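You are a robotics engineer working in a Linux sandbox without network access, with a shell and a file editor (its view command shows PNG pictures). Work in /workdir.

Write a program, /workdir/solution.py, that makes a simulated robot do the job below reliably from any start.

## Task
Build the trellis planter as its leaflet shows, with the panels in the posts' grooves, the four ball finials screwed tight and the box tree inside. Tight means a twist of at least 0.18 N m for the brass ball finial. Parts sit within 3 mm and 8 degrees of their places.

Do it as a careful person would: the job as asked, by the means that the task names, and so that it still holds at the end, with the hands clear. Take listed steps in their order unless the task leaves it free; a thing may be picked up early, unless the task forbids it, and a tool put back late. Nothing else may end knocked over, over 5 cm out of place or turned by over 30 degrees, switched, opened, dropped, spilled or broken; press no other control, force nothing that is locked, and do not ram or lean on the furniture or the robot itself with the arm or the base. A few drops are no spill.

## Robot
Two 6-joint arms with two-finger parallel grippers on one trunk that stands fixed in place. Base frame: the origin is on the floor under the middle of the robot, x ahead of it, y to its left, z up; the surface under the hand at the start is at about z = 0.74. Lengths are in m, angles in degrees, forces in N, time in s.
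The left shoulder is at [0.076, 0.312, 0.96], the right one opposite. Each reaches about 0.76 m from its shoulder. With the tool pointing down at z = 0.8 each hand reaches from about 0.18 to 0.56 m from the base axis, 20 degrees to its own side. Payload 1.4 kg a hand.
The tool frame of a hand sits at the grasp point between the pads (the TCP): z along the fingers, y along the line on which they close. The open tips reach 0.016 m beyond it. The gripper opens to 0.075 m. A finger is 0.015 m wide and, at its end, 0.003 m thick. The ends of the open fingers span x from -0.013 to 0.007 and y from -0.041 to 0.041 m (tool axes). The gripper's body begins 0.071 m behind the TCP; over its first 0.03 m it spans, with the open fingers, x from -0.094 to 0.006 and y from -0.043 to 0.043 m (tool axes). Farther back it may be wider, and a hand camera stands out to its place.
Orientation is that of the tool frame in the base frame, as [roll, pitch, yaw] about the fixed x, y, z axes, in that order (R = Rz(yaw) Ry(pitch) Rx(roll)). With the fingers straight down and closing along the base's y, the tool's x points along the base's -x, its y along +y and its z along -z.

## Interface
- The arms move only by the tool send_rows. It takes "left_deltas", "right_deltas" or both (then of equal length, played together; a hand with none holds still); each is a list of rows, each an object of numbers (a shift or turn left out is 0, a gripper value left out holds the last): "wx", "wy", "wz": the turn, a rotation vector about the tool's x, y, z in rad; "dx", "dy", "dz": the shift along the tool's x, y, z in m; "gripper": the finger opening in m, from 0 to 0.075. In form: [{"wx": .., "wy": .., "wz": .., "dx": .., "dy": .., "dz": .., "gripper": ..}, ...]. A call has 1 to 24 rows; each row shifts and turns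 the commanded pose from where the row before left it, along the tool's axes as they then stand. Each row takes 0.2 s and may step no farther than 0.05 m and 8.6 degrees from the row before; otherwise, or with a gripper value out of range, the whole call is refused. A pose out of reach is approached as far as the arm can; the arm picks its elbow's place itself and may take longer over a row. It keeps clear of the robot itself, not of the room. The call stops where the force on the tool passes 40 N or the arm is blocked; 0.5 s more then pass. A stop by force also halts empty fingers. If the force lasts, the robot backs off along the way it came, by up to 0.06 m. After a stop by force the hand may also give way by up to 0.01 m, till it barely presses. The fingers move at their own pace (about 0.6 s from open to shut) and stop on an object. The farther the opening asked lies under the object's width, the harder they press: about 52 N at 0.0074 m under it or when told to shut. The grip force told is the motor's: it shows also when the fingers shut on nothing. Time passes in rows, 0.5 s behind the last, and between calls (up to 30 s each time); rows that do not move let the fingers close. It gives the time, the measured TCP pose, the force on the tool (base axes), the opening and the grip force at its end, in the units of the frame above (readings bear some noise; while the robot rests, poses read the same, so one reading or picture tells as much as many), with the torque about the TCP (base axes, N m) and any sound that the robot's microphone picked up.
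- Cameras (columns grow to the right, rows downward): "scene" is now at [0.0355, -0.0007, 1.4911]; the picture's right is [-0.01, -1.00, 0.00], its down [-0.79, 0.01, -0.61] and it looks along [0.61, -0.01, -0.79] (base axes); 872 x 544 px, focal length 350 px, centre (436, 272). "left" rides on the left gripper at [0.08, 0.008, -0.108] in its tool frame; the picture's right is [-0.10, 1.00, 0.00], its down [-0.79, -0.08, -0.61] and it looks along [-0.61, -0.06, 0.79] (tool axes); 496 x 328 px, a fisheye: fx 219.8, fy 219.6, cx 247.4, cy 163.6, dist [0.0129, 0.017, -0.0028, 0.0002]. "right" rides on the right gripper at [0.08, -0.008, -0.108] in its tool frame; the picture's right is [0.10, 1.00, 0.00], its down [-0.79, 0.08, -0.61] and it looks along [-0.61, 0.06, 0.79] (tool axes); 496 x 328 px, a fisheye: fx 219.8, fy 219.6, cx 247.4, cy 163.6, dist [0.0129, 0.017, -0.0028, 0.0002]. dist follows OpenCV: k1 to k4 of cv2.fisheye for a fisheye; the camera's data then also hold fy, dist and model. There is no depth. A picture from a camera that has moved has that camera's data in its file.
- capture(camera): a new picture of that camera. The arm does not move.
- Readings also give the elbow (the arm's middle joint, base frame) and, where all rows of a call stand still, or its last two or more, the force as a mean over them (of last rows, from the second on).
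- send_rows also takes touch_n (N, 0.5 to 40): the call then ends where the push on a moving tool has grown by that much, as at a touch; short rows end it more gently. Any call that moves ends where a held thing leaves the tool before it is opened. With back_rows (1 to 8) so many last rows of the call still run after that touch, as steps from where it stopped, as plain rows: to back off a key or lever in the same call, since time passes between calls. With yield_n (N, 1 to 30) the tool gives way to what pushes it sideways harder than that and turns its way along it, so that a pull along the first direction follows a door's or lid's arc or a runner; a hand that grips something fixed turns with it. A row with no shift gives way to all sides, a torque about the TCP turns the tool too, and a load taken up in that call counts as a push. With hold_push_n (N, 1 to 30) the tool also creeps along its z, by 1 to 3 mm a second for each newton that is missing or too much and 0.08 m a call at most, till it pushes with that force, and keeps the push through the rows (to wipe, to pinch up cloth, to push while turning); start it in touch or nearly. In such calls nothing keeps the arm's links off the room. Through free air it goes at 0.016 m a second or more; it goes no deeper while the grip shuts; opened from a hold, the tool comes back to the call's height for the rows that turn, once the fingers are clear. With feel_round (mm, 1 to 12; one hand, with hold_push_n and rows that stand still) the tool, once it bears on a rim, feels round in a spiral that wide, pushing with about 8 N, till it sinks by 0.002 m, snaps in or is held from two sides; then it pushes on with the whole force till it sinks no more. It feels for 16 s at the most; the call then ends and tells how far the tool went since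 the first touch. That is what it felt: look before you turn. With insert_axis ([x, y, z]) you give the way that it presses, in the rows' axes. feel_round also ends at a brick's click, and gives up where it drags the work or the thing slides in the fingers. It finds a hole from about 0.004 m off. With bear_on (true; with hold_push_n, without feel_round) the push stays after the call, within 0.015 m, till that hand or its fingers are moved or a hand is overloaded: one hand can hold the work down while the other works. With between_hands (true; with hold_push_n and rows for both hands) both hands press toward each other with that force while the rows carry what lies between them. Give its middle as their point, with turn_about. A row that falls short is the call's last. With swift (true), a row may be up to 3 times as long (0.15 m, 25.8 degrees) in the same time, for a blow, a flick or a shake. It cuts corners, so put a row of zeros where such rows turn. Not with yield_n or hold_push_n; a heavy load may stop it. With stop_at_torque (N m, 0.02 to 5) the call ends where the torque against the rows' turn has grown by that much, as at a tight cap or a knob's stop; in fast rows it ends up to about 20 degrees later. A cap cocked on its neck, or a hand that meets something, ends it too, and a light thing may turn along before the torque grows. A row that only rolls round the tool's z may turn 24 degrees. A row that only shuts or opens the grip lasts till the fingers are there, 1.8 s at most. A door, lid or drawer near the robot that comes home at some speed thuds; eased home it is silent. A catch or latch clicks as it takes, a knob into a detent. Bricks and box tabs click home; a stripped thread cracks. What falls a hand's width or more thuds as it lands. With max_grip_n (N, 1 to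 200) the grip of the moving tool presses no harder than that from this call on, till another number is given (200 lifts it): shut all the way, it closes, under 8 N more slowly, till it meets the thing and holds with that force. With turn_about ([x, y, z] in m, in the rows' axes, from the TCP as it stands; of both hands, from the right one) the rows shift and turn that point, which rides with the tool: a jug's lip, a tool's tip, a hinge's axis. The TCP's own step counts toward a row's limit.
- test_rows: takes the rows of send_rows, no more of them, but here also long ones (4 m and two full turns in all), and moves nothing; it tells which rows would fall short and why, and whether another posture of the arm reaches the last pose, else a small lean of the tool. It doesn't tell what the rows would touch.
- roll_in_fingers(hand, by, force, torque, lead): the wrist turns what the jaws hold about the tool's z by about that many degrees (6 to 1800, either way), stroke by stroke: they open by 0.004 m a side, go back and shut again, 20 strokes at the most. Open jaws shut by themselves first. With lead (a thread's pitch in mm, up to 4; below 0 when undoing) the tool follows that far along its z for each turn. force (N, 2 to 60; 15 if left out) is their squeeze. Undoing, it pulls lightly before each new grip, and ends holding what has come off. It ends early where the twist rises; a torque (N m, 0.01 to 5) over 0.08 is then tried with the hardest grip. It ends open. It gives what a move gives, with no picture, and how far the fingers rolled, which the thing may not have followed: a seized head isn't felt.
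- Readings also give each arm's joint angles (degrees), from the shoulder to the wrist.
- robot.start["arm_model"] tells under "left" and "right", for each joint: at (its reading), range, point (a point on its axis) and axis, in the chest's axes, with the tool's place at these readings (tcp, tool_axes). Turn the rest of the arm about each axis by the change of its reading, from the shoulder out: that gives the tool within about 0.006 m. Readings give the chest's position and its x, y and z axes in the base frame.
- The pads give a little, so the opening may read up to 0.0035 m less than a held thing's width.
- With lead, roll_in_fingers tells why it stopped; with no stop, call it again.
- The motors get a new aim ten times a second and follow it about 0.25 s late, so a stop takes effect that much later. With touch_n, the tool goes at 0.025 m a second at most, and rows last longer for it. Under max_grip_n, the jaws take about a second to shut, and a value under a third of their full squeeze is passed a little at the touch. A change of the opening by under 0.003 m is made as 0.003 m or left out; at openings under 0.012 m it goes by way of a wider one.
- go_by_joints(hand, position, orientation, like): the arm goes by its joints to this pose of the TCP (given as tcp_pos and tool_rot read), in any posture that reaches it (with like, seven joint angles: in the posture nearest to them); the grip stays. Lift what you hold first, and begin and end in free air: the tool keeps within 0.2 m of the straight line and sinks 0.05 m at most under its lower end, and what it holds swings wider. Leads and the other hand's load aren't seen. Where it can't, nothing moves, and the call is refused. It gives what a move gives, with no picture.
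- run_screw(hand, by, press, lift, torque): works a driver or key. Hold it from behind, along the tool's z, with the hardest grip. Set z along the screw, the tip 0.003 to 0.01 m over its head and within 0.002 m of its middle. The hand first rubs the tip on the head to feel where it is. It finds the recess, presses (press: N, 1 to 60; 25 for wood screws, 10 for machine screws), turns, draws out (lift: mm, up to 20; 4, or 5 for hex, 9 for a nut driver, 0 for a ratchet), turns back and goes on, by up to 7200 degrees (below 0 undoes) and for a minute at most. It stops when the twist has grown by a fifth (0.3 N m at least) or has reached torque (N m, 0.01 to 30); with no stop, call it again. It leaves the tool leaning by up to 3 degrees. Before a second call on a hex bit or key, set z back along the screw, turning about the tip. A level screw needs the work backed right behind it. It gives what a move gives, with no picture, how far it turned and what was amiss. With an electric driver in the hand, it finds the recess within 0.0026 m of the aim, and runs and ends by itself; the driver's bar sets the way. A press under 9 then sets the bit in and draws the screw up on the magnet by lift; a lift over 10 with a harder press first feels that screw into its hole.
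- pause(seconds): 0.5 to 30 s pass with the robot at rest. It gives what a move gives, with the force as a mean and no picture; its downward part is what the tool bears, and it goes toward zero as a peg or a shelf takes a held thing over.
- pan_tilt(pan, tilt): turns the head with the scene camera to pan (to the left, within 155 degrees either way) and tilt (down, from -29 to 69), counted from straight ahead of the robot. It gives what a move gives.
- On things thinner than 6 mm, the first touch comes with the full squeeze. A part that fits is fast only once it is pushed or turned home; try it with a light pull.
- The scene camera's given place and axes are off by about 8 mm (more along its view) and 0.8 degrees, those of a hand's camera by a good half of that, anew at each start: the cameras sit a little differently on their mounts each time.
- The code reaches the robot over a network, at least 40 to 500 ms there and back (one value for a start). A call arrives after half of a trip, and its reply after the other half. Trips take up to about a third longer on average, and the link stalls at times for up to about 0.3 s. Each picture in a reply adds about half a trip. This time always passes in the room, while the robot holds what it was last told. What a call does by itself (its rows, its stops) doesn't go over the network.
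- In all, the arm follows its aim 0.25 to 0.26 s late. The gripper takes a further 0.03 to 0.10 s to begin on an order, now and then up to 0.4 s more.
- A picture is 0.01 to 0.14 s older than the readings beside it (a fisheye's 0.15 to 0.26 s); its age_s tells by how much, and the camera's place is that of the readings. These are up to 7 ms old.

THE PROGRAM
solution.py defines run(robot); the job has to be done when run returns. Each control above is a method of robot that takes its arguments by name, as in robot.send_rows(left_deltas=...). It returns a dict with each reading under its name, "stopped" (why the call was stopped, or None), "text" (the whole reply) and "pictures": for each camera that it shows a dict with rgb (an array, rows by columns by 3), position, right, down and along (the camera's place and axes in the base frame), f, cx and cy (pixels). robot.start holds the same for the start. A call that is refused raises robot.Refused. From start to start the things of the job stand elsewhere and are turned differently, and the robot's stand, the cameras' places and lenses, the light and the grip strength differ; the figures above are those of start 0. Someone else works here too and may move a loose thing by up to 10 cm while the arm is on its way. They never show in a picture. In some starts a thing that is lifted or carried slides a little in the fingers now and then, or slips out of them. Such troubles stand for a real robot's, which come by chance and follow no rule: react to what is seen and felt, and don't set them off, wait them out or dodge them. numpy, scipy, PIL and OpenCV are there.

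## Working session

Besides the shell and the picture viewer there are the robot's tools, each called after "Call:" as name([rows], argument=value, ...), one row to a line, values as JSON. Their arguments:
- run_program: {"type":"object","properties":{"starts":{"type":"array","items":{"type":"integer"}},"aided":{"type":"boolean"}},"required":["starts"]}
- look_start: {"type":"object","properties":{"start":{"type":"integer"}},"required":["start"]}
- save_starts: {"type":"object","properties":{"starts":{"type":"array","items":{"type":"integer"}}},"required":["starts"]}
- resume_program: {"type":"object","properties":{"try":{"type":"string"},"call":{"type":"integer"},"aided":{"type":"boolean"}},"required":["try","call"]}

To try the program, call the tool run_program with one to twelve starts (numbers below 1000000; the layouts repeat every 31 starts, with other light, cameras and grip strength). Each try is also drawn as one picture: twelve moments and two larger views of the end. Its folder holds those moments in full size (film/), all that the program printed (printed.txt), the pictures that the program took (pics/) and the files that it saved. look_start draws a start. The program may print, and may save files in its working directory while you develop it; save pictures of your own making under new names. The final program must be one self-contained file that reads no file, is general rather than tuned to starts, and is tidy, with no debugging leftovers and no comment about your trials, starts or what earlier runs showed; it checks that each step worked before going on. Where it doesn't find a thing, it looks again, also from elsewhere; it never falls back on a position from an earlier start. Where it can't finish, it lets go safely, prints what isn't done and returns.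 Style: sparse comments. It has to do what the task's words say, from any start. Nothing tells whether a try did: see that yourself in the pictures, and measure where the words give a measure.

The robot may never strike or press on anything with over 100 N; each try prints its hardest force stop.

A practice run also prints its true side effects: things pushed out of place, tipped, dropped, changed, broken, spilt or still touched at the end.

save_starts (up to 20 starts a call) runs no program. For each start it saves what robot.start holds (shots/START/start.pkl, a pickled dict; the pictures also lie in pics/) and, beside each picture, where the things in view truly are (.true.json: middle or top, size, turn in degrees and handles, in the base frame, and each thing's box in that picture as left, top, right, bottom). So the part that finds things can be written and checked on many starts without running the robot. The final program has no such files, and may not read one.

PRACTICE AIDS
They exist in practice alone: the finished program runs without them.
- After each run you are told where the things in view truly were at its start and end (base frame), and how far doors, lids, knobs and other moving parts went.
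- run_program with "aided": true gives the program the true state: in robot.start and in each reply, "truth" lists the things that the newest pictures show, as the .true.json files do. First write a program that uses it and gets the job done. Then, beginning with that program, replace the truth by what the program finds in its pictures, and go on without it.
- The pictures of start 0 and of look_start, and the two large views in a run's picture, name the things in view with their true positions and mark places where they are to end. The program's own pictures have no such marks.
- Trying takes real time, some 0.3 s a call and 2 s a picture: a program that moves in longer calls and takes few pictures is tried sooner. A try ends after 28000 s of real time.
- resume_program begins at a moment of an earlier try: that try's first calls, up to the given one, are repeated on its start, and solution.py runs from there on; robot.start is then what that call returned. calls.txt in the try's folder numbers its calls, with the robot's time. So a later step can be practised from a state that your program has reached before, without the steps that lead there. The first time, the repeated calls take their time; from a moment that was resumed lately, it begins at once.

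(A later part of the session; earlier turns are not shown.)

```bash
cd /workdir; mkdir -p v; cat > tools.py <<'E'
import cv2, numpy as np, json, pickle, glob
def crop(path, box, s, out):
    im=cv2.imread(path); x0,y0,x1,y1=box
    cv2.imwrite(out, cv2.resize(im[y0:y1,x0:x1],None,fx=s,fy=s,interpolation=cv2.INTER_CUBIC))
def mosaic(ims, cols, out=None):
    h=max(i.shape[0] for i in ims); w=max(i.shape[1] for i in ims)
    rows=(len(ims)+cols-1)//cols
    M=np.zeros((rows*h,cols*w,3),np.uint8)
    for k,i in enumerate(ims):
        M[(k//cols)*h:(k//cols)*h+i.shape[0],(k%cols)*w:(k%cols)*w+i.shape[1]]=i
    if out: cv2.imwrite(out,M)
    return M
E
python3 -c "
from tools import *
crop('shots/0/pics/000_scene.png',(320,120,520,260),7,'v/a.png')
crop('shots/0/pics/000_scene.png',(200,190,620,390),3.5,'v/b.png')
for s in range(31):
    t=json.load(open(f'shots/{s}/pics/000_scene.true.json'))['things']
    print(s)
    by={}
    for x in t: by.setdefault(x['name'],[]).append(x)
    for n,l in by.items(): print('   ',n,l[0]['size'],l[0]['foot_top_z'],[(x['centre'][0],x['centre'][1],x['yaw']) for x in l])
"
```

```text
0
    slate base [0.152, 0.152, 0.133] [0.74, 0.873] [(0.524, 0.031, -89.0)]
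    grooved corner post [0.024, 0.024, 0.086] [0.748, 0.834] [(0.454, 0.304, -100.0), (0.511, 0.294, -10.0), (0.568, 0.284, 80.0), (0.625, 0.273, 170.0)]
    trellis panel [0.095, 0.006, 0.085] [0.75, 0.835] [(0.477, 0.432, -100.0), (0.534, 0.422, -100.0), (0.591, 0.412, -100.0), (0.648, 0.401, -100.0)]
    square top rim [0.142, 0.142, 0.01] [0.757, 0.767] [(0.46, -0.157, -99.0)]
    potted box tree [0.078, 0.078, 0.195] [0.74, 0.935] [(0.645, -0.251, -94.0)]
    brass ball finial [0.027, 0.025, 0.033] [0.74, 0.773] [(0.429, -0.28, -66.0), (0.335, -0.364, -105.0), (0.52, -0.306, -75.0), (0.53, -0.382, -115.0)]
    glass drip pan [0.056, 0.056, 0.021] [0.74, 0.761] [(0.433, 0.555, -90.0)]
1
    slate base [0.152, 0.152, 0.133] [0.74, 0.873] [(0.527, 0.024, -92.0)]
    grooved corner post [0.024, 0.024, 0.086] [0.748, 0.834] [(0.354, 0.257, -115.0), (0.406, 0.232, -25.0), (0.458, 0.207, 65.0), (0.511, 0.182, 155.0)]
    trellis panel [0.095, 0.006, 0.085] [0.75, 0.835] [(0.41, 0.374, -115.0), (0.462, 0.35, -115.0), (0.514, 0.325, -115.0), (0.567, 0.3, -115.0)]
    square top rim [0.142, 0.142, 0.01] [0.757, 0.767] [(0.473, -0.174, -80.0)]
    potted box tree [0.078, 0.078, 0.195] [0.74, 0.935] [(0.67, -0.243, -90.0)]
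    brass ball finial [0.027, 0.025, 0.033] [0.74, 0.773] [(0.297, -0.174, -56.0), (0.413, -0.359, -112.0), (0.535, -0.333, -118.0), (0.51, -0.414, -106.0)]
    rim rest [0.15, 0.12, 0.017] [0.74, 0.757] [(0.473, -0.174, -80.0)]
2
    slate base [0.152, 0.152, 0.133] [0.74, 0.873] [(0.545, 0.043, -92.0)]
    grooved corner post [0.024, 0.024, 0.086] [0.748, 0.834] [(0.315, 0.242, -77.0), (0.371, 0.256, 13.0), (0.428, 0.269, 103.0), (0.484, 0.282, -167.0)]
    trellis panel [0.095, 0.006, 0.085] [0.75, 0.835] [(0.285, 0.369, -77.0), (0.342, 0.382, -77.0), (0.398, 0.396, -77.0), (0.455, 0.409, -77.0)]
    square top rim [0.142, 0.142, 0.01] [0.757, 0.767] [(0.422, -0.175, -112.0)]
    potted box tree [0.078, 0.078, 0.195] [0.74, 0.935] [(0.628, -0.133, -92.0)]
    brass ball finial [0.027, 0.025, 0.033] [0.74, 0.773] [(0.528, -0.31, -108.0), (0.449, -0.416, -73.0), (0.38, -0.324, -115.0), (0.357, -0.377, -77.0)]
    rim rest [0.15, 0.12, 0.017] [0.74, 0.757] [(0.422, -0.175, -112.0)]
3
    slate base [0.152, 0.152, 0.133] [0.74, 0.873] [(0.56, 0.013, -125.0)]
    grooved corner post [0.024, 0.024, 0.086] [0.748, 0.834] [(0.405, 0.21, -73.0), (0.46, 0.227, 17.0), (0.516, 0.244, 107.0), (0.571, 0.261, -163.0)]
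    trellis panel [0.095, 0.006, 0.085] [0.75, 0.835] [(0.367, 0.334, -73.0), (0.422, 0.351, -73.0), (0.478, 0.368, -73.0), (0.533, 0.385, -73.0)]
    square top rim [0.142, 0.142, 0.01] [0.757, 0.767] [(0.519, -0.192, -93.0)]
    potted box tree [0.078, 0.078, 0.195] [0.74, 0.935] [(0.67, -0.228, -82.0)]
    brass ball finial [0.027, 0.025, 0.033] [0.74, 0.773] [(0.331, -0.173, -112.0), (0.401, -0.379, -76.0), (0.499, -0.311, -100.0), (0.503, -0.376, -128.0)]
    glass drip pan [0.056, 0.056, 0.021] [0.74, 0.761] [(0.483, 0.555, -90.0)]
4
    slate base [0.152, 0.152, 0.133] [0.74, 0.873] [(0.545, -0.007, -84.0)]
    grooved corner post [0.024, 0.024, 0.086] [0.748, 0.834] [(0.433, 0.213, -66.0), (0.486, 0.237, 24.0), (0.539, 0.261, 114.0), (0.592, 0.285, -156.0)]
    trellis panel [0.095, 0.006, 0.085] [0.75, 0.835] [(0.38, 0.332, -66.0), (0.433, 0.356, -66.0), (0.486, 0.38, -66.0), (0.538, 0.403, -66.0)]
    square top rim [0.142, 0.142, 0.01] [0.757, 0.767] [(0.531, -0.193, -97.0)]
    potted box tree [0.078, 0.078, 0.195] [0.74, 0.935] [(0.701, -0.218, -76.0)]
    brass ball finial [0.027, 0.025, 0.033] [0.74, 0.773] [(0.371, -0.301, -101.0), (0.383, -0.373, -117.0), (0.412, -0.244, -84.0), (0.567, -0.361, -109.0)]
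    rim rest [0.15, 0.12, 0.017] [0.74, 0.757] [(0.531, -0.193, -97.0)]
5
    slate base [0.152, 0.152, 0.133] [0.74, 0.873] [(0.546, 0.028, -81.0)]
    grooved corner post [0.024, 0.024, 0.086] [0.748, 0.834] [(0.463, 0.189, -73.0), (0.518, 0.206, 17.0), (0.573, 0.223, 107.0), (0.629, 0.24, -163.0)]
    trellis panel [0.095, 0.006, 0.085] [0.75, 0.835] [(0.424, 0.313, -73.0), (0.479, 0.33, -73.0), (0.535, 0.347, -73.0), (0.59, 0.364, -73.0)]
    square top rim [0.142, 0.142, 0.01] [0.757, 0.767] [(0.465, -0.158, -86.0)]
    potted box tree [0.078, 0.078, 0.195] [0.74, 0.935] [(0.669, -0.245, -121.0)]
    brass ball finial [0.027, 0.025, 0.033] [0.74, 0.773] [(0.318, -0.264, -85.0), (0.537, -0.425, -118.0), (0.39, -0.303, -64.0), (0.465, -0.357, -71.0)]
    rim rest [0.15, 0.12, 0.017] [0.74, 0.757] [(0.465, -0.158, -86.0)]
6
    slate base [0.152, 0.152, 0.133] [0.74, 0.873] [(0.515, 0.027, -90.0)]
    grooved corner post [0.024, 0.024, 0.086] [0.748, 0.834] [(0.432, 0.286, -87.0), (0.49, 0.289, 3.0), (0.548, 0.292, 93.0), (0.606, 0.295, -177.0)]
    trellis panel [0.095, 0.006, 0.085] [0.75, 0.835] [(0.425, 0.416, -87.0), (0.483, 0.419, -87.0), (0.541, 0.422, -87.0), (0.599, 0.425, -87.0)]
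    square top rim [0.142, 0.142, 0.01] [0.757, 0.767] [(0.373, -0.179, -118.0)]
    potted box tree [0.078, 0.078, 0.195] [0.74, 0.935] [(0.613, -0.246, -90.0)]
    brass ball finial [0.027, 0.025, 0.033] [0.74, 0.773] [(0.548, -0.325, -121.0), (0.343, -0.367, -117.0), (0.604, -0.354, -74.0), (0.364, -0.31, -58.0)]
    rim rest [0.15, 0.12, 0.017] [0.74, 0.757] [(0.373, -0.179, -118.0)]
7
    slate base [0.152, 0.152, 0.133] [0.74, 0.873] [(0.538, 0.015, -88.0)]
    grooved corner post [0.024, 0.024, 0.086] [0.748, 0.834] [(0.395, 0.247, -83.0), (0.452, 0.254, 7.0), (0.51, 0.26, 97.0), (0.568, 0.267, -173.0)]
    trellis panel [0.095, 0.006, 0.085] [0.75, 0.835] [(0.38, 0.376, -83.0), (0.438, 0.383, -83.0), (0.495, 0.389, -83.0), (0.553, 0.396, -83.0)]
    square top rim [0.142, 0.142, 0.01] [0.757, 0.767] [(0.409, -0.187, -74.0)]
    potted box tree [0.078, 0.078, 0.195] [0.74, 0.935] [(0.657, -0.21, -103.0)]
    brass ball finial [0.027, 0.025, 0.033] [0.74, 0.773] [(0.392, -0.317, -101.0), (0.301, -0.327, -103.0), (0.535, -0.19, -84.0), (0.605, -0.321, -55.0)]
    glass drip pan [0.056, 0.056, 0.021] [0.74, 0.761] [(0.433, 0.555, -90.0)]
8
    slate base [0.152, 0.152, 0.133] [0.74, 0.873] [(0.549, -0.036, -86.0)]
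    grooved corner post [0.024, 0.024, 0.086] [0.748, 0.834] [(0.365, 0.214, -90.0), (0.423, 0.214, 0.0), (0.481, 0.215, 90.0), (0.539, 0.215, -180.0)]
    trellis panel [0.095, 0.006, 0.085] [0.75, 0.835] [(0.364, 0.344, -90.0), (0.422, 0.344, -90.0), (0.48, 0.345, -90.0), (0.538, 0.345, -90.0)]
    square top rim [0.142, 0.142, 0.01] [0.757, 0.767] [(0.507, -0.217, -101.0)]
    potted box tree [0.078, 0.078, 0.195] [0.74, 0.935] [(0.67, -0.297, -93.0)]
    brass ball finial [0.027, 0.025, 0.033] [0.74, 0.773] [(0.372, -0.243, -62.0), (0.353, -0.378, -70.0), (0.436, -0.352, -80.0), (0.571, -0.367, -68.0)]
    rim rest [0.15, 0.12, 0.017] [0.74, 0.757] [(0.507, -0.217, -101.0)]
9
    slate base [0.152, 0.152, 0.133] [0.74, 0.873] [(0.563, 0.033, -102.0)]
    grooved corner post [0.024, 0.024, 0.086] [0.748, 0.834] [(0.416, 0.212, -86.0), (0.474, 0.216, 4.0), (0.532, 0.22, 94.0), (0.59, 0.224, -176.0)]
    trellis panel [0.095, 0.006, 0.085] [0.75, 0.835] [(0.407, 0.341, -86.0), (0.465, 0.345, -86.0), (0.523, 0.35, -86.0), (0.581, 0.354, -86.0)]
    square top rim [0.142, 0.142, 0.01] [0.757, 0.767] [(0.472, -0.171, -65.0)]
    potted box tree [0.078, 0.078, 0.195] [0.74, 0.935] [(0.67, -0.213, -111.0)]
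    brass ball finial [0.027, 0.025, 0.033] [0.74, 0.773] [(0.583, -0.318, -68.0), (0.409, -0.329, -107.0), (0.644, -0.296, -85.0), (0.487, -0.305, -92.0)]
    panel rack [0.25, 0.225, 0.026] [0.74, 0.766] [(0.498, 0.293, -86.0)]
10
    slate base [0.152, 0.152, 0.133] [0.74, 0.873] [(0.552, 0.035, -100.0)]
    grooved corner post [0.024, 0.024, 0.086] [0.748, 0.834] [(0.349, 0.269, -96.0), (0.407, 0.263, -6.0), (0.464, 0.258, 84.0), (0.522, 0.252, 174.0)]
    trellis panel [0.095, 0.006, 0.085] [0.75, 0.835] [(0.361, 0.398, -96.0), (0.419, 0.393, -96.0), (0.477, 0.387, -96.0), (0.535, 0.382, -96.0)]
    square top rim [0.142, 0.142, 0.01] [0.757, 0.767] [(0.385, -0.176, -99.0)]
    potted box tree [0.078, 0.078, 0.195] [0.74, 0.935] [(0.623, -0.171, -91.0)]
    brass ball finial [0.027, 0.025, 0.033] [0.74, 0.773] [(0.513, -0.195, -92.0), (0.537, -0.387, -118.0), (0.544, -0.271, -126.0), (0.441, -0.376, -103.0)]
    glass drip pan [0.056, 0.056, 0.021] [0.74, 0.761] [(0.433, 0.555, -90.0)]
11
    slate base [0.152, 0.152, 0.133] [0.74, 0.873] [(0.55, 0.022, -60.0)]
    grooved corner post [0.024, 0.024, 0.086] [0.748, 0.834] [(0.368, 0.252, -81.0), (0.425, 0.261, 9.0), (0.483, 0.271, 99.0), (0.54, 0.28, -171.0)]
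    trellis panel [0.095, 0.006, 0.085] [0.75, 0.835] [(0.347, 0.38, -81.0), (0.404, 0.389, -81.0), (0.461, 0.399, -81.0), (0.519, 0.408, -81.0)]
    square top rim [0.142, 0.142, 0.01] [0.757, 0.767] [(0.465, -0.177, -91.0)]
    potted box tree [0.078, 0.078, 0.195] [0.74, 0.935] [(0.61, -0.27, -98.0)]
    brass ball finial [0.027, 0.025, 0.033] [0.74, 0.773] [(0.338, -0.298, -125.0), (0.541, -0.417, -91.0), (0.437, -0.293, -69.0), (0.439, -0.394, -95.0)]
    glass drip pan [0.056, 0.056, 0.021] [0.74, 0.761] [(0.433, 0.555, -90.0)]
12
    slate base [0.152, 0.152, 0.133] [0.74, 0.873] [(0.554, 0.011, -117.0)]
    grooved corner post [0.024, 0.024, 0.086] [0.748, 0.834] [(0.429, 0.211, -96.0), (0.487, 0.205, -6.0), (0.544, 0.199, 84.0), (0.602, 0.193, 174.0)]
    trellis panel [0.095, 0.006, 0.085] [0.75, 0.835] [(0.443, 0.341, -96.0), (0.501, 0.334, -96.0), (0.558, 0.328, -96.0), (0.616, 0.322, -96.0)]
    square top rim [0.142, 0.142, 0.01] [0.757, 0.767] [(0.449, -0.198, -85.0)]
    potted box tree [0.078, 0.078, 0.195] [0.74, 0.935] [(0.619, -0.256, -105.0)]
    brass ball finial [0.027, 0.025, 0.033] [0.74, 0.773] [(0.306, -0.282, -86.0), (0.369, -0.317, -71.0), (0.562, -0.359, -92.0), (0.472, -0.402, -68.0)]
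    rim rest [0.15, 0.12, 0.017] [0.74, 0.757] [(0.449, -0.198, -85.0)]
13
    slate base [0.152, 0.152, 0.133] [0.74, 0.873] [(0.566, -0.032, -114.0)]
    grooved corner post [0.024, 0.024, 0.086] [0.748, 0.834] [(0.482, 0.177, -67.0), (0.536, 0.2, 23.0), (0.589, 0.222, 113.0), (0.642, 0.245, -157.0)]
    trellis panel [0.095, 0.006, 0.085] [0.75, 0.835] [(0.431, 0.296, -67.0), (0.485, 0.319, -67.0), (0.538, 0.342, -67.0), (0.591, 0.365, -67.0)]
    square top rim [0.142, 0.142, 0.01] [0.757, 0.767] [(0.522, -0.228, -94.0)]
    potted box tree [0.078, 0.078, 0.195] [0.74, 0.935] [(0.661, -0.292, -94.0)]
    brass ball finial [0.027, 0.025, 0.033] [0.74, 0.773] [(0.414, -0.387, -106.0), (0.589, -0.377, -93.0), (0.534, -0.359, -106.0), (0.51, -0.417, -115.0)]
    glass drip pan [0.056, 0.056, 0.021] [0.74, 0.761] [(0.483, 0.505, -90.0)]
14
    slate base [0.152, 0.152, 0.133] [0.74, 0.873] [(0.537, -0.002, -107.0)]
    grooved corner post [0.024, 0.024, 0.086] [0.748, 0.834] [(0.425, 0.201, -94.0), (0.483, 0.197, -4.0), (0.541, 0.193, 86.0), (0.599, 0.188, 176.0)]
    trellis panel [0.095, 0.006, 0.085] [0.75, 0.835] [(0.434, 0.331, -94.0), (0.492, 0.326, -94.0), (0.55, 0.322, -94.0), (0.608, 0.318, -94.0)]
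    square top rim [0.142, 0.142, 0.01] [0.757, 0.767] [(0.515, -0.203, -88.0)]
    potted box tree [0.078, 0.078, 0.195] [0.74, 0.935] [(0.676, -0.191, -80.0)]
    brass ball finial [0.027, 0.025, 0.033] [0.74, 0.773] [(0.327, -0.205, -58.0), (0.384, -0.269, -109.0), (0.544, -0.342, -69.0), (0.603, -0.413, -53.0)]
    glass drip pan [0.056, 0.056, 0.021] [0.74, 0.761] [(0.433, 0.555, -90.0)]
15
    slate base [0.152, 0.152, 0.133] [0.74, 0.873] [(0.555, 0.016, -123.0)]
    grooved corner post [0.024, 0.024, 0.086] [0.748, 0.834] [(0.3, 0.291, -100.0), (0.358, 0.281, -10.0), (0.415, 0.27, 80.0), (0.472, 0.26, 170.0)]
    trellis panel [0.095, 0.006, 0.085] [0.75, 0.835] [(0.323, 0.419, -100.0), (0.38, 0.409, -100.0), (0.437, 0.398, -100.0), (0.495, 0.388, -100.0)]
    square top rim [0.142, 0.142, 0.01] [0.757, 0.767] [(0.478, -0.19, -87.0)]
    potted box tree [0.078, 0.078, 0.195] [0.74, 0.935] [(0.645, -0.223, -67.0)]
    brass ball finial [0.027, 0.025, 0.033] [0.74, 0.773] [(0.365, -0.279, -85.0), (0.299, -0.308, -111.0), (0.533, -0.332, -59.0), (0.371, -0.356, -112.0)]
    panel rack [0.25, 0.225, 0.026] [0.74, 0.766] [(0.399, 0.349, -100.0)]
16
    slate base [0.152, 0.152, 0.133] [0.74, 0.873] [(0.534, 0.027, -66.0)]
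    grooved corner post [0.024, 0.024, 0.086] [0.748, 0.834] [(0.323, 0.283, -109.0), (0.378, 0.264, -19.0), (0.433, 0.244, 71.0), (0.488, 0.225, 161.0)]
    trellis panel [0.095, 0.006, 0.085] [0.75, 0.835] [(0.366, 0.405, -109.0), (0.421, 0.386, -109.0), (0.476, 0.367, -109.0), (0.531, 0.348, -109.0)]
    square top rim [0.142, 0.142, 0.01] [0.757, 0.767] [(0.446, -0.186, -105.0)]
    potted box tree [0.078, 0.078, 0.195] [0.74, 0.935] [(0.613, -0.259, -81.0)]
    brass ball finial [0.027, 0.025, 0.033] [0.74, 0.773] [(0.306, -0.258, -51.0), (0.295, -0.335, -56.0), (0.477, -0.315, -70.0), (0.601, -0.407, -74.0)]
    rim rest [0.15, 0.12, 0.017] [0.74, 0.757] [(0.446, -0.186, -105.0)]
17
    slate base [0.152, 0.152, 0.133] [0.74, 0.873] [(0.566, 0.026, -56.0)]
    grooved corner post [0.024, 0.024, 0.086] [0.748, 0.834] [(0.298, 0.314, -111.0), (0.352, 0.294, -21.0), (0.406, 0.273, 69.0), (0.46, 0.253, 159.0)]
    trellis panel [0.095, 0.006, 0.085] [0.75, 0.835] [(0.344, 0.436, -111.0), (0.398, 0.415, -111.0), (0.452, 0.395, -111.0), (0.507, 0.374, -111.0)]
    square top rim [0.142, 0.142, 0.01] [0.757, 0.767] [(0.352, -0.131, -108.0)]
    potted box tree [0.078, 0.078, 0.195] [0.74, 0.935] [(0.619, -0.19, -111.0)]
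    brass ball finial [0.027, 0.025, 0.033] [0.74, 0.773] [(0.43, -0.266, -83.0), (0.288, -0.312, -102.0), (0.527, -0.323, -119.0), (0.577, -0.385, -88.0)]
    rim rest [0.15, 0.12, 0.017] [0.74, 0.757] [(0.352, -0.131, -108.0)]
18
    slate base [0.152, 0.152, 0.133] [0.74, 0.873] [(0.554, 0.041, -128.0)]
    grooved corner post [0.024, 0.024, 0.086] [0.748, 0.834] [(0.353, 0.303, -101.0), (0.409, 0.292, -11.0), (0.466, 0.281, 79.0), (0.523, 0.269, 169.0)]
    trellis panel [0.095, 0.006, 0.085] [0.75, 0.835] [(0.377, 0.43, -101.0), (0.434, 0.419, -101.0), (0.491, 0.408, -101.0), (0.548, 0.397, -101.0)]
    square top rim [0.142, 0.142, 0.01] [0.757, 0.767] [(0.479, -0.176, -91.0)]
    potted box tree [0.078, 0.078, 0.195] [0.74, 0.935] [(0.615, -0.215, -76.0)]
    brass ball finial [0.027, 0.025, 0.033] [0.74, 0.773] [(0.411, -0.302, -103.0), (0.338, -0.271, -79.0), (0.54, -0.282, -93.0), (0.441, -0.351, -123.0)]
    panel rack [0.25, 0.225, 0.026] [0.74, 0.766] [(0.452, 0.36, -101.0)]
19
    slate base [0.152, 0.152, 0.133] [0.74, 0.873] [(0.51, -0.007, -92.0)]
    grooved corner post [0.024, 0.024, 0.086] [0.748, 0.834] [(0.379, 0.192, -83.0), (0.437, 0.199, 7.0), (0.494, 0.205, 97.0), (0.552, 0.212, -173.0)]
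    trellis panel [0.095, 0.006, 0.085] [0.75, 0.835] [(0.364, 0.321, -83.0), (0.422, 0.328, -83.0), (0.48, 0.335, -83.0), (0.537, 0.341, -83.0)]
    square top rim [0.142, 0.142, 0.01] [0.757, 0.767] [(0.424, -0.192, -97.0)]
    potted box tree [0.078, 0.078, 0.195] [0.74, 0.935] [(0.616, -0.243, -77.0)]
    brass ball finial [0.027, 0.025, 0.033] [0.74, 0.773] [(0.291, -0.273, -100.0), (0.522, -0.369, -76.0), (0.399, -0.337, -57.0), (0.517, -0.308, -94.0)]
    panel rack [0.25, 0.225, 0.026] [0.74, 0.766] [(0.457, 0.277, -83.0)]
20
    slate base [0.152, 0.152, 0.133] [0.74, 0.873] [(0.563, 0.014, -123.0)]
    grooved corner post [0.024, 0.024, 0.086] [0.748, 0.834] [(0.397, 0.21, -62.0), (0.448, 0.238, 28.0), (0.499, 0.265, 118.0), (0.55, 0.293, -152.0)]
    trellis panel [0.095, 0.006, 0.085] [0.75, 0.835] [(0.336, 0.325, -62.0), (0.387, 0.352, -62.0), (0.438, 0.38, -62.0), (0.489, 0.407, -62.0)]
    square top rim [0.142, 0.142, 0.01] [0.757, 0.767] [(0.453, -0.183, -90.0)]
    potted box tree [0.078, 0.078, 0.195] [0.74, 0.935] [(0.613, -0.191, -91.0)]
    brass ball finial [0.027, 0.025, 0.033] [0.74, 0.773] [(0.373, -0.294, -124.0), (0.443, -0.419, -62.0), (0.424, -0.309, -59.0), (0.52, -0.329, -95.0)]
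    rim rest [0.15, 0.12, 0.017] [0.74, 0.757] [(0.453, -0.183, -90.0)]
21
    slate base [0.152, 0.152, 0.133] [0.74, 0.873] [(0.564, 0.009, -93.0)]
    grooved corner post [0.024, 0.024, 0.086] [0.748, 0.834] [(0.328, 0.225, -74.0), (0.384, 0.241, 16.0), (0.439, 0.258, 106.0), (0.495, 0.274, -164.0)]
    trellis panel [0.095, 0.006, 0.085] [0.75, 0.835] [(0.291, 0.349, -74.0), (0.347, 0.366, -74.0), (0.402, 0.382, -74.0), (0.458, 0.399, -74.0)]
    square top rim [0.142, 0.142, 0.01] [0.757, 0.767] [(0.447, -0.19, -89.0)]
    potted box tree [0.078, 0.078, 0.195] [0.74, 0.935] [(0.622, -0.255, -72.0)]
    brass ball finial [0.027, 0.025, 0.033] [0.74, 0.773] [(0.304, -0.258, -124.0), (0.355, -0.328, -64.0), (0.511, -0.315, -111.0), (0.429, -0.315, -124.0)]
    rim rest [0.15, 0.12, 0.017] [0.74, 0.757] [(0.447, -0.19, -89.0)]
22
    slate base [0.152, 0.152, 0.133] [0.74, 0.873] [(0.522, -0.011, -81.0)]
    grooved corner post [0.024, 0.024, 0.086] [0.748, 0.834] [(0.372, 0.204, -84.0), (0.429, 0.21, 6.0), (0.487, 0.216, 96.0), (0.545, 0.222, -174.0)]
    trellis panel [0.095, 0.006, 0.085] [0.75, 0.835] [(0.358, 0.334, -84.0), (0.416, 0.34, -84.0), (0.474, 0.345, -84.0), (0.532, 0.351, -84.0)]
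    square top rim [0.142, 0.142, 0.01] [0.757, 0.767] [(0.388, -0.201, -85.0)]
    potted box tree [0.078, 0.078, 0.195] [0.74, 0.935] [(0.608, -0.181, -91.0)]
    brass ball finial [0.027, 0.025, 0.033] [0.74, 0.773] [(0.532, -0.24, -66.0), (0.525, -0.354, -105.0), (0.591, -0.354, -79.0), (0.587, -0.417, -121.0)]
    glass drip pan [0.056, 0.056, 0.021] [0.74, 0.761] [(0.433, 0.555, -90.0)]
23
    slate base [0.152, 0.152, 0.133] [0.74, 0.873] [(0.545, 0.013, -103.0)]
    grooved corner post [0.024, 0.024, 0.086] [0.748, 0.834] [(0.337, 0.297, -111.0), (0.391, 0.276, -21.0), (0.445, 0.255, 69.0), (0.5, 0.234, 159.0)]
    trellis panel [0.095, 0.006, 0.085] [0.75, 0.835] [(0.384, 0.418, -111.0), (0.438, 0.397, -111.0), (0.492, 0.377, -111.0), (0.546, 0.356, -111.0)]
    square top rim [0.142, 0.142, 0.01] [0.757, 0.767] [(0.463, -0.181, -81.0)]
    potted box tree [0.078, 0.078, 0.195] [0.74, 0.935] [(0.631, -0.236, -95.0)]
    brass ball finial [0.027, 0.025, 0.033] [0.74, 0.773] [(0.4, -0.302, -75.0), (0.533, -0.349, -74.0), (0.486, -0.308, -82.0), (0.394, -0.361, -122.0)]
    glass drip pan [0.056, 0.056, 0.021] [0.74, 0.761] [(0.433, 0.555, -90.0)]
24
    slate base [0.152, 0.152, 0.133] [0.74, 0.873] [(0.563, 0.009, -90.0)]
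    grooved corner post [0.024, 0.024, 0.086] [0.748, 0.834] [(0.319, 0.273, -104.0), (0.375, 0.259, -14.0), (0.431, 0.244, 76.0), (0.488, 0.23, 166.0)]
    trellis panel [0.095, 0.006, 0.085] [0.75, 0.835] [(0.351, 0.399, -104.0), (0.407, 0.385, -104.0), (0.463, 0.371, -104.0), (0.519, 0.356, -104.0)]
    square top rim [0.142, 0.142, 0.01] [0.757, 0.767] [(0.415, -0.187, -107.0)]
    potted box tree [0.078, 0.078, 0.195] [0.74, 0.935] [(0.643, -0.238, -93.0)]
    brass ball finial [0.027, 0.025, 0.033] [0.74, 0.773] [(0.521, -0.363, -106.0), (0.375, -0.349, -108.0), (0.548, -0.289, -80.0), (0.428, -0.311, -52.0)]
    panel rack [0.25, 0.225, 0.026] [0.74, 0.766] [(0.422, 0.324, -104.0)]
25
    slate base [0.152, 0.152, 0.133] [0.74, 0.873] [(0.523, 0.022, -81.0)]
    grooved corner post [0.024, 0.024, 0.086] [0.748, 0.834] [(0.348, 0.245, -99.0), (0.406, 0.237, -9.0), (0.463, 0.228, 81.0), (0.52, 0.22, 171.0)]
    trellis panel [0.095, 0.006, 0.085] [0.75, 0.835] [(0.368, 0.374, -99.0), (0.425, 0.365, -99.0), (0.482, 0.357, -99.0), (0.54, 0.348, -99.0)]
    square top rim [0.142, 0.142, 0.01] [0.757, 0.767] [(0.454, -0.182, -77.0)]
    potted box tree [0.078, 0.078, 0.195] [0.74, 0.935] [(0.609, -0.214, -91.0)]
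    brass ball finial [0.027, 0.025, 0.033] [0.74, 0.773] [(0.331, -0.211, -76.0), (0.489, -0.425, -67.0), (0.351, -0.306, -96.0), (0.446, -0.36, -91.0)]
    glass drip pan [0.056, 0.056, 0.021] [0.74, 0.761] [(0.433, 0.555, -90.0)]
26
    slate base [0.152, 0.152, 0.133] [0.74, 0.873] [(0.521, 0.079, -88.0)]
    grooved corner post [0.024, 0.024, 0.086] [0.748, 0.834] [(0.351, 0.226, -84.0), (0.409, 0.232, 6.0), (0.467, 0.238, 96.0), (0.524, 0.244, -174.0)]
    trellis panel [0.095, 0.006, 0.085] [0.75, 0.835] [(0.337, 0.355, -84.0), (0.395, 0.361, -84.0), (0.453, 0.367, -84.0), (0.51, 0.374, -84.0)]
    square top rim [0.142, 0.142, 0.01] [0.757, 0.767] [(0.456, -0.107, -103.0)]
    potted box tree [0.078, 0.078, 0.195] [0.74, 0.935] [(0.611, -0.164, -90.0)]
    brass ball finial [0.027, 0.025, 0.033] [0.74, 0.773] [(0.359, -0.234, -65.0), (0.545, -0.284, -112.0), (0.471, -0.244, -84.0), (0.453, -0.32, -55.0)]
    glass drip pan [0.056, 0.056, 0.021] [0.74, 0.761] [(0.433, 0.605, -90.0)]
27
    slate base [0.152, 0.152, 0.133] [0.74, 0.873] [(0.563, 0.027, -78.0)]
    grooved corner post [0.024, 0.024, 0.086] [0.748, 0.834] [(0.482, 0.191, -66.0), (0.535, 0.214, 24.0), (0.588, 0.238, 114.0), (0.641, 0.261, -156.0)]
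    trellis panel [0.095, 0.006, 0.085] [0.75, 0.835] [(0.43, 0.31, -66.0), (0.483, 0.333, -66.0), (0.536, 0.357, -66.0), (0.589, 0.38, -66.0)]
    square top rim [0.142, 0.142, 0.01] [0.757, 0.767] [(0.343, -0.147, -119.0)]
    potted box tree [0.078, 0.078, 0.195] [0.74, 0.935] [(0.652, -0.161, -100.0)]
    brass ball finial [0.027, 0.025, 0.033] [0.74, 0.773] [(0.408, -0.3, -119.0), (0.382, -0.398, -78.0), (0.569, -0.326, -62.0), (0.503, -0.363, -116.0)]
    rim rest [0.15, 0.12, 0.017] [0.74, 0.757] [(0.343, -0.147, -119.0)]
28
    slate base [0.152, 0.152, 0.133] [0.74, 0.873] [(0.541, -0.008, -96.0)]
    grooved corner post [0.024, 0.024, 0.086] [0.748, 0.834] [(0.42, 0.274, -78.0), (0.477, 0.286, 12.0), (0.534, 0.298, 102.0), (0.591, 0.309, -168.0)]
    trellis panel [0.095, 0.006, 0.085] [0.75, 0.835] [(0.394, 0.401, -78.0), (0.451, 0.413, -78.0), (0.508, 0.425, -78.0), (0.564, 0.437, -78.0)]
    square top rim [0.142, 0.142, 0.01] [0.757, 0.767] [(0.558, -0.194, -85.0)]
    potted box tree [0.078, 0.078, 0.195] [0.74, 0.935] [(0.707, -0.228, -84.0)]
    brass ball finial [0.027, 0.025, 0.033] [0.74, 0.773] [(0.35, -0.262, -59.0), (0.408, -0.291, -97.0), (0.448, -0.193, -112.0), (0.458, -0.316, -107.0)]
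    glass drip pan [0.056, 0.056, 0.021] [0.74, 0.761] [(0.483, 0.555, -90.0)]
29
    slate base [0.152, 0.152, 0.133] [0.74, 0.873] [(0.618, 0.016, -79.0)]
    grooved corner post [0.024, 0.024, 0.086] [0.748, 0.834] [(0.494, 0.182, -66.0), (0.547, 0.206, 24.0), (0.6, 0.229, 114.0), (0.653, 0.253, -156.0)]
    trellis panel [0.095, 0.006, 0.085] [0.75, 0.835] [(0.441, 0.301, -66.0), (0.494, 0.324, -66.0), (0.547, 0.348, -66.0), (0.6, 0.371, -66.0)]
    square top rim [0.142, 0.142, 0.01] [0.757, 0.767] [(0.459, -0.166, -87.0)]
    potted box tree [0.078, 0.078, 0.195] [0.74, 0.935] [(0.69, -0.146, -75.0)]
    brass ball finial [0.027, 0.025, 0.033] [0.74, 0.773] [(0.346, -0.287, -105.0), (0.396, -0.387, -64.0), (0.542, -0.316, -78.0), (0.588, -0.374, -79.0)]
    glass drip pan [0.056, 0.056, 0.021] [0.74, 0.761] [(0.483, 0.555, -90.0)]
30
    slate base [0.152, 0.152, 0.133] [0.74, 0.873] [(0.526, 0.006, -104.0)]
    grooved corner post [0.024, 0.024, 0.086] [0.748, 0.834] [(0.403, 0.258, -119.0), (0.454, 0.23, -29.0), (0.505, 0.202, 61.0), (0.556, 0.174, 151.0)]
    trellis panel [0.095, 0.006, 0.085] [0.75, 0.835] [(0.466, 0.371, -119.0), (0.517, 0.343, -119.0), (0.568, 0.316, -119.0), (0.618, 0.288, -119.0)]
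    square top rim [0.142, 0.142, 0.01] [0.757, 0.767] [(0.464, -0.184, -90.0)]
    potted box tree [0.078, 0.078, 0.195] [0.74, 0.935] [(0.669, -0.181, -97.0)]
    brass ball finial [0.027, 0.025, 0.033] [0.74, 0.773] [(0.528, -0.37, -69.0), (0.357, -0.389, -90.0), (0.571, -0.182, -126.0), (0.583, -0.286, -101.0)]
    glass drip pan [0.056, 0.056, 0.021] [0.74, 0.761] [(0.433, 0.555, -90.0)]
```

View /workdir/v/a.png

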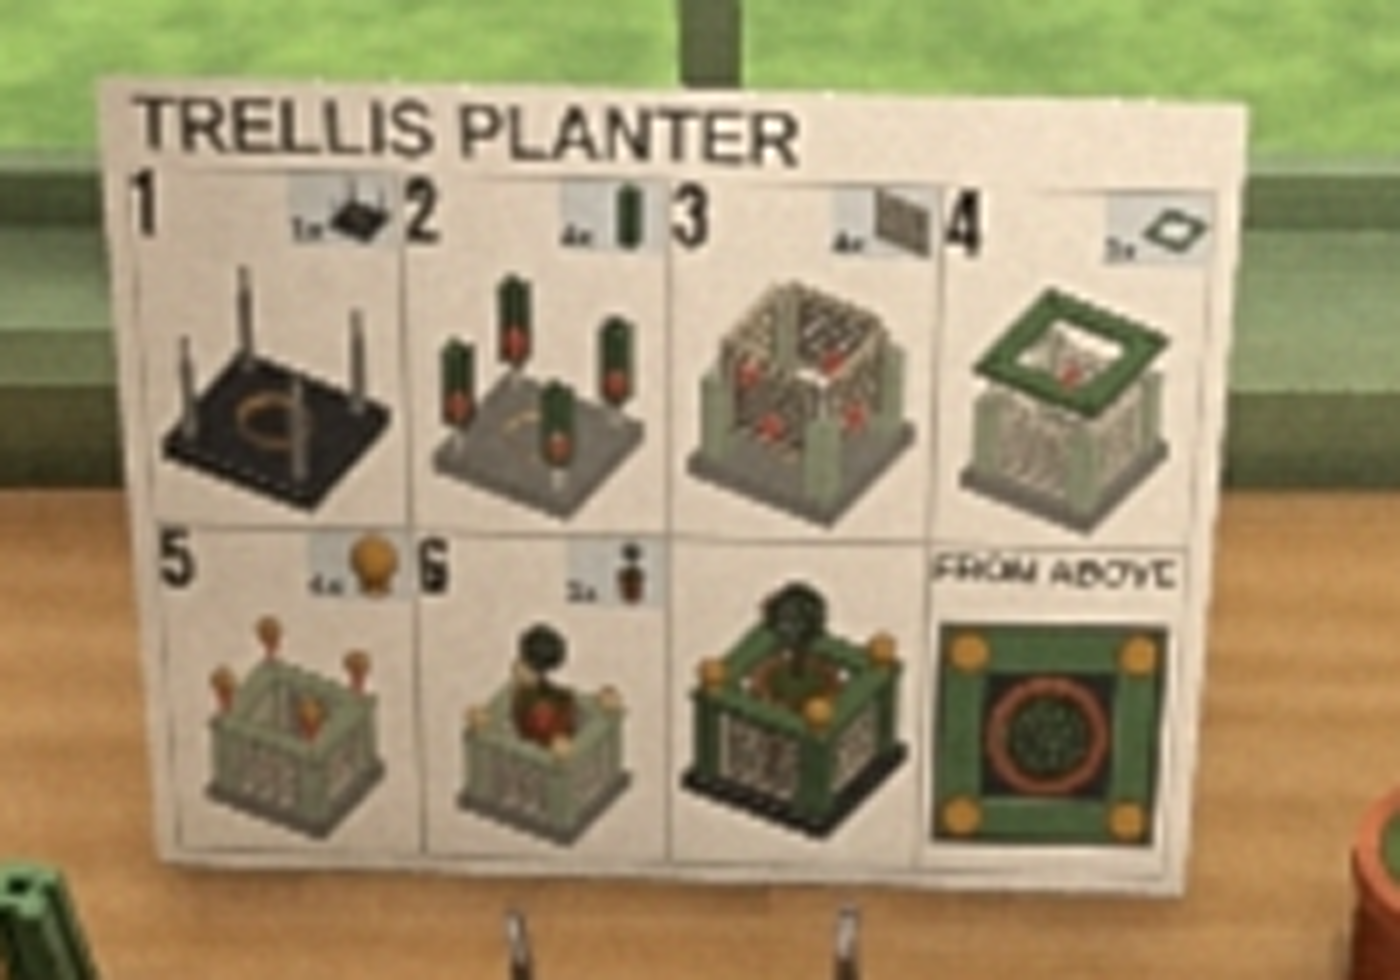

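View /workdir/v/b.png

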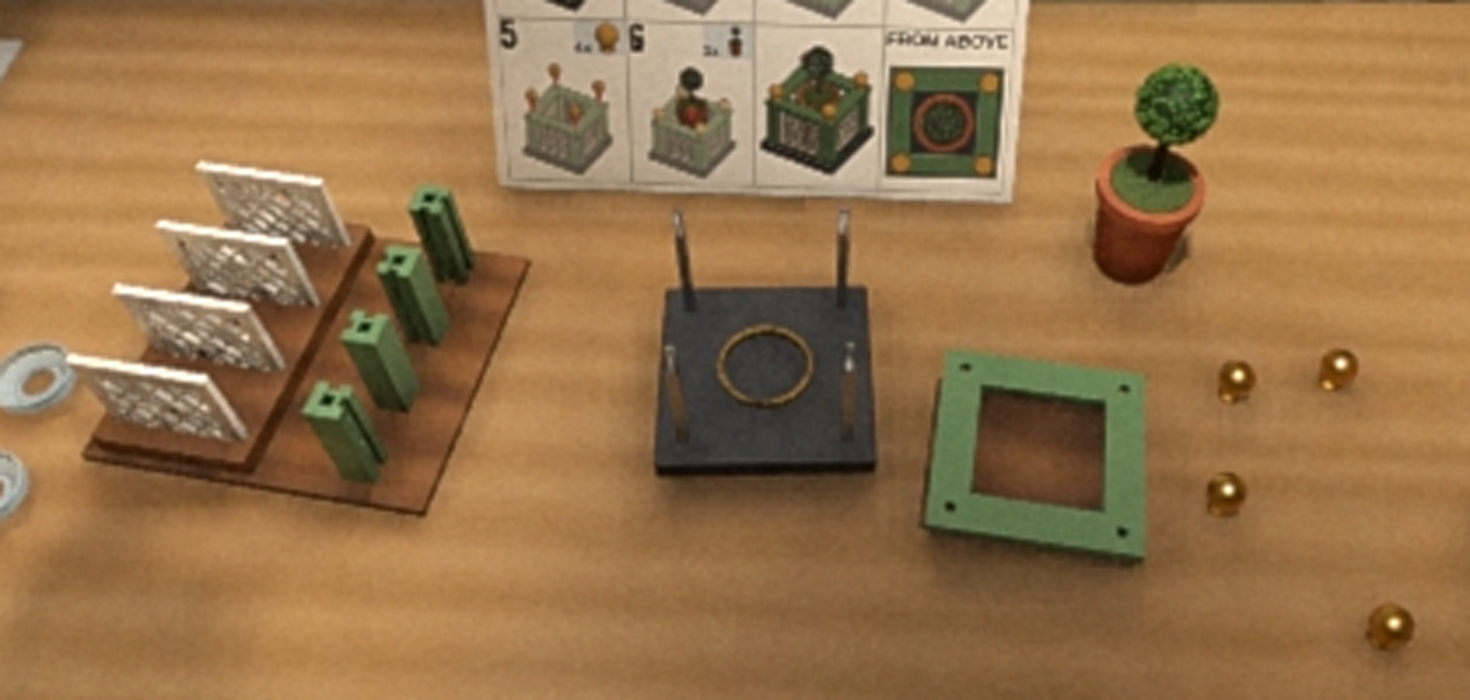

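```bash
cd /workdir; python3 -c "
from tools import *
ims=[cv2.imread(f'shots/{s}/pics/000_scene.png')[100:450,100:700] for s in range(1,13)]
mosaic(ims,3,'v/a.png')
"
```

```text
(no output)
```

View /workdir/v/a.png

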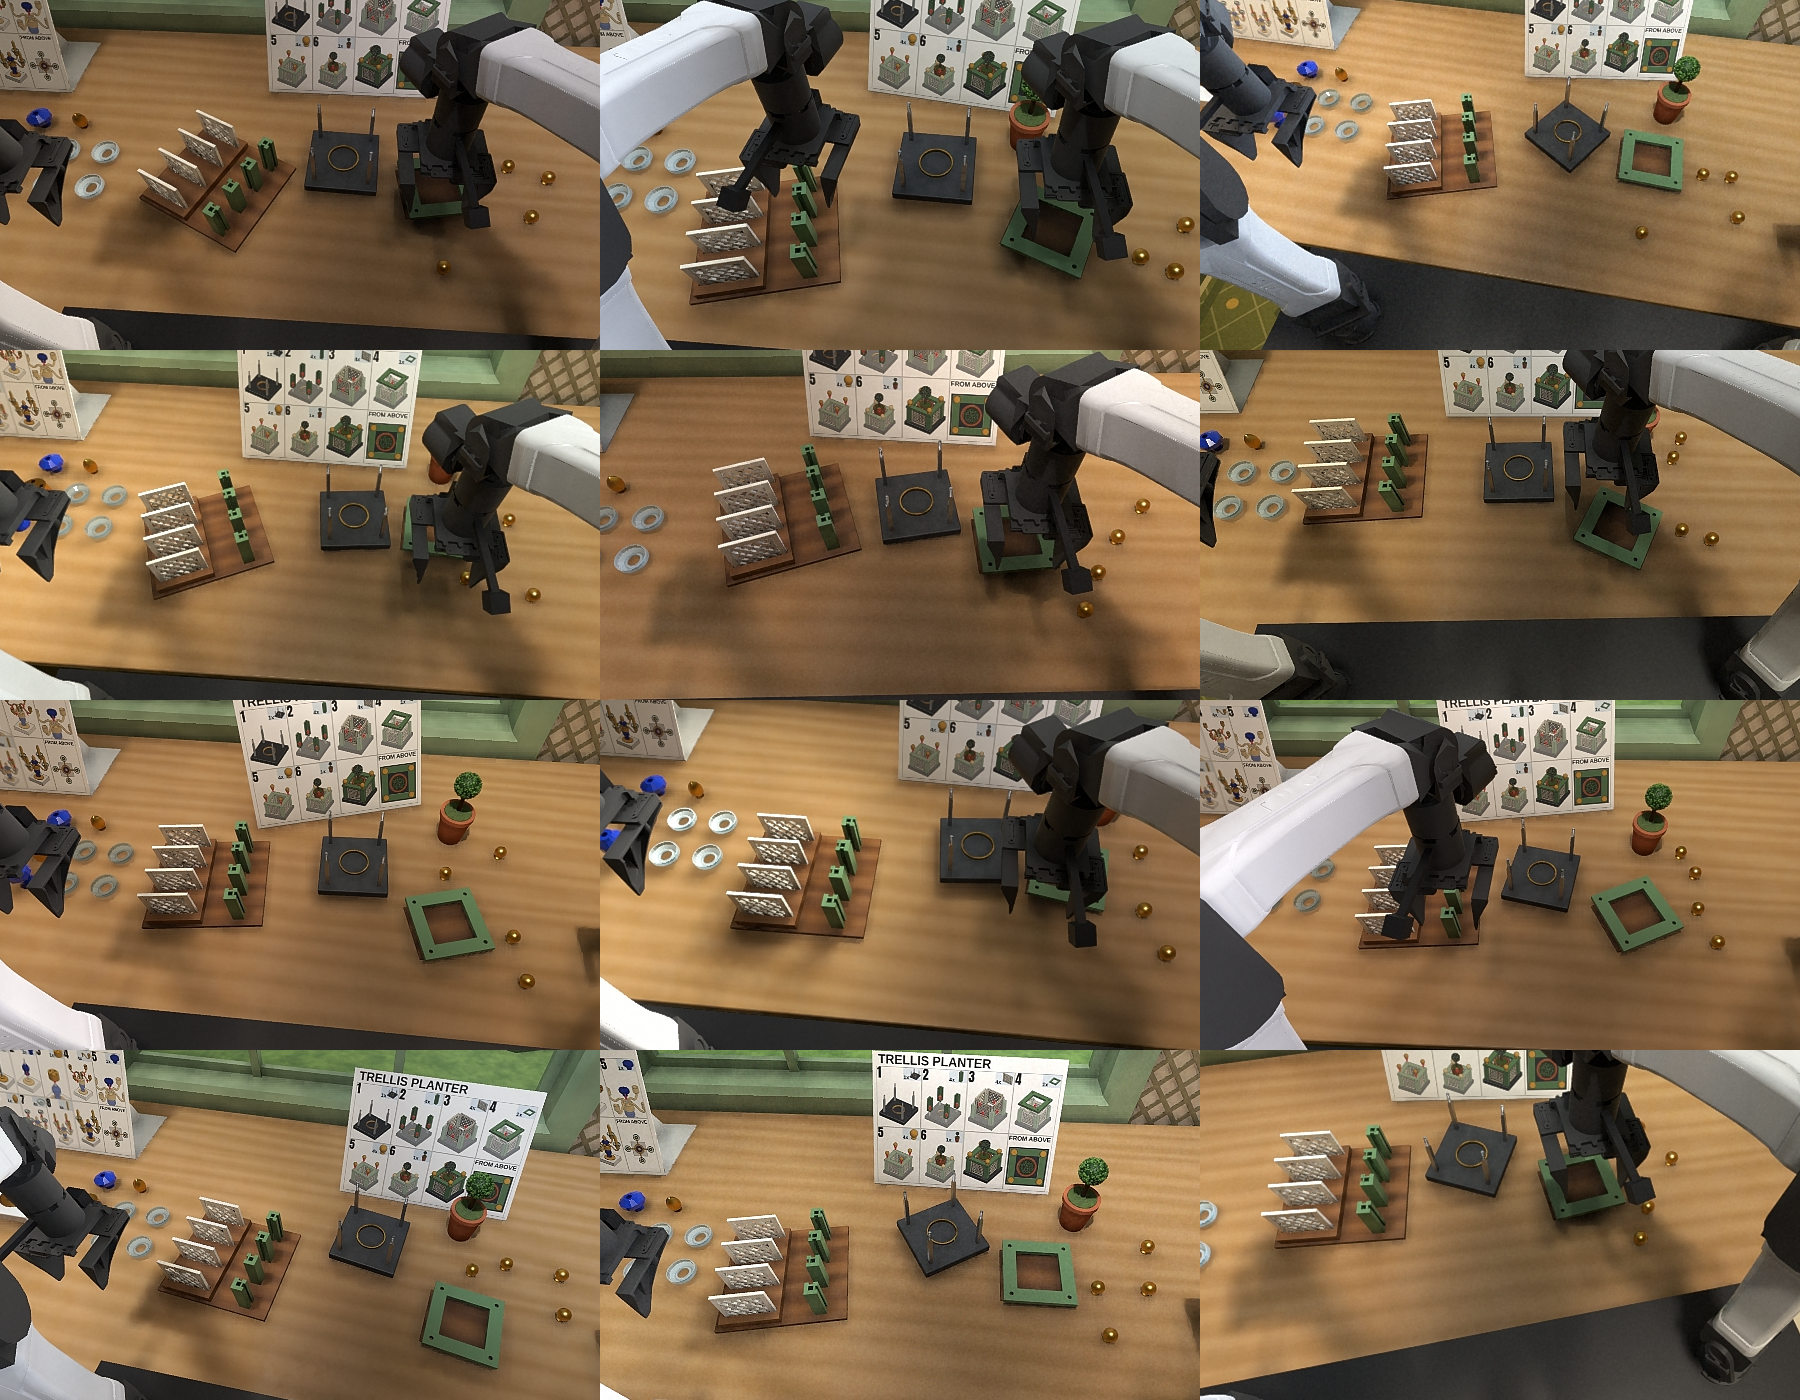

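Call:
look_start(start=29)

```text
time: 0.0
left_tcp_pos: [0.2604, 0.4642, 0.9874]
left_tool_rot: [179.9, -0.8, -179.5]
left_force: [-0.1, 0.2, -0.2]
left_moment: [-0.04, 0.01, 0.01]
left_finger_gap: 0.075
left_finger_force: 0.0
left_joint angles: [-33.7, 5.4, 0.0, 97.4, 77.8, 90.5, -33.2]
left_elbow: [0.0969, 0.325, 1.223]
right_tcp_pos: [0.2665, -0.4612, 0.9652]
right_tool_rot: [179.9, -0.2, 179.5]
right_force: [-0.3, 0.9, 0.1]
right_moment: [0.01, 0.01, 0.03]
right_finger_gap: 0.075
right_finger_force: 0.1
right_joint angles: [-32.8, 6.0, 0.0, 101.7, 72.6, 90.0, -32.3]
right_elbow: [0.1, -0.326, 1.2231]
chest position: [0.0001, 0.0002, 0.9601]
chest axes: [[1.0, 0.0, 0.0], [0.0, 1.0, 0.0], [0.0, 0.0, 1.0]]
head pan, tilt: [2.8, 58.5]
pictures: runs/003_start29/pics/000_scene.png, runs/003_start29/pics/000_right.png, runs/003_start29/pics/000_left.png
```

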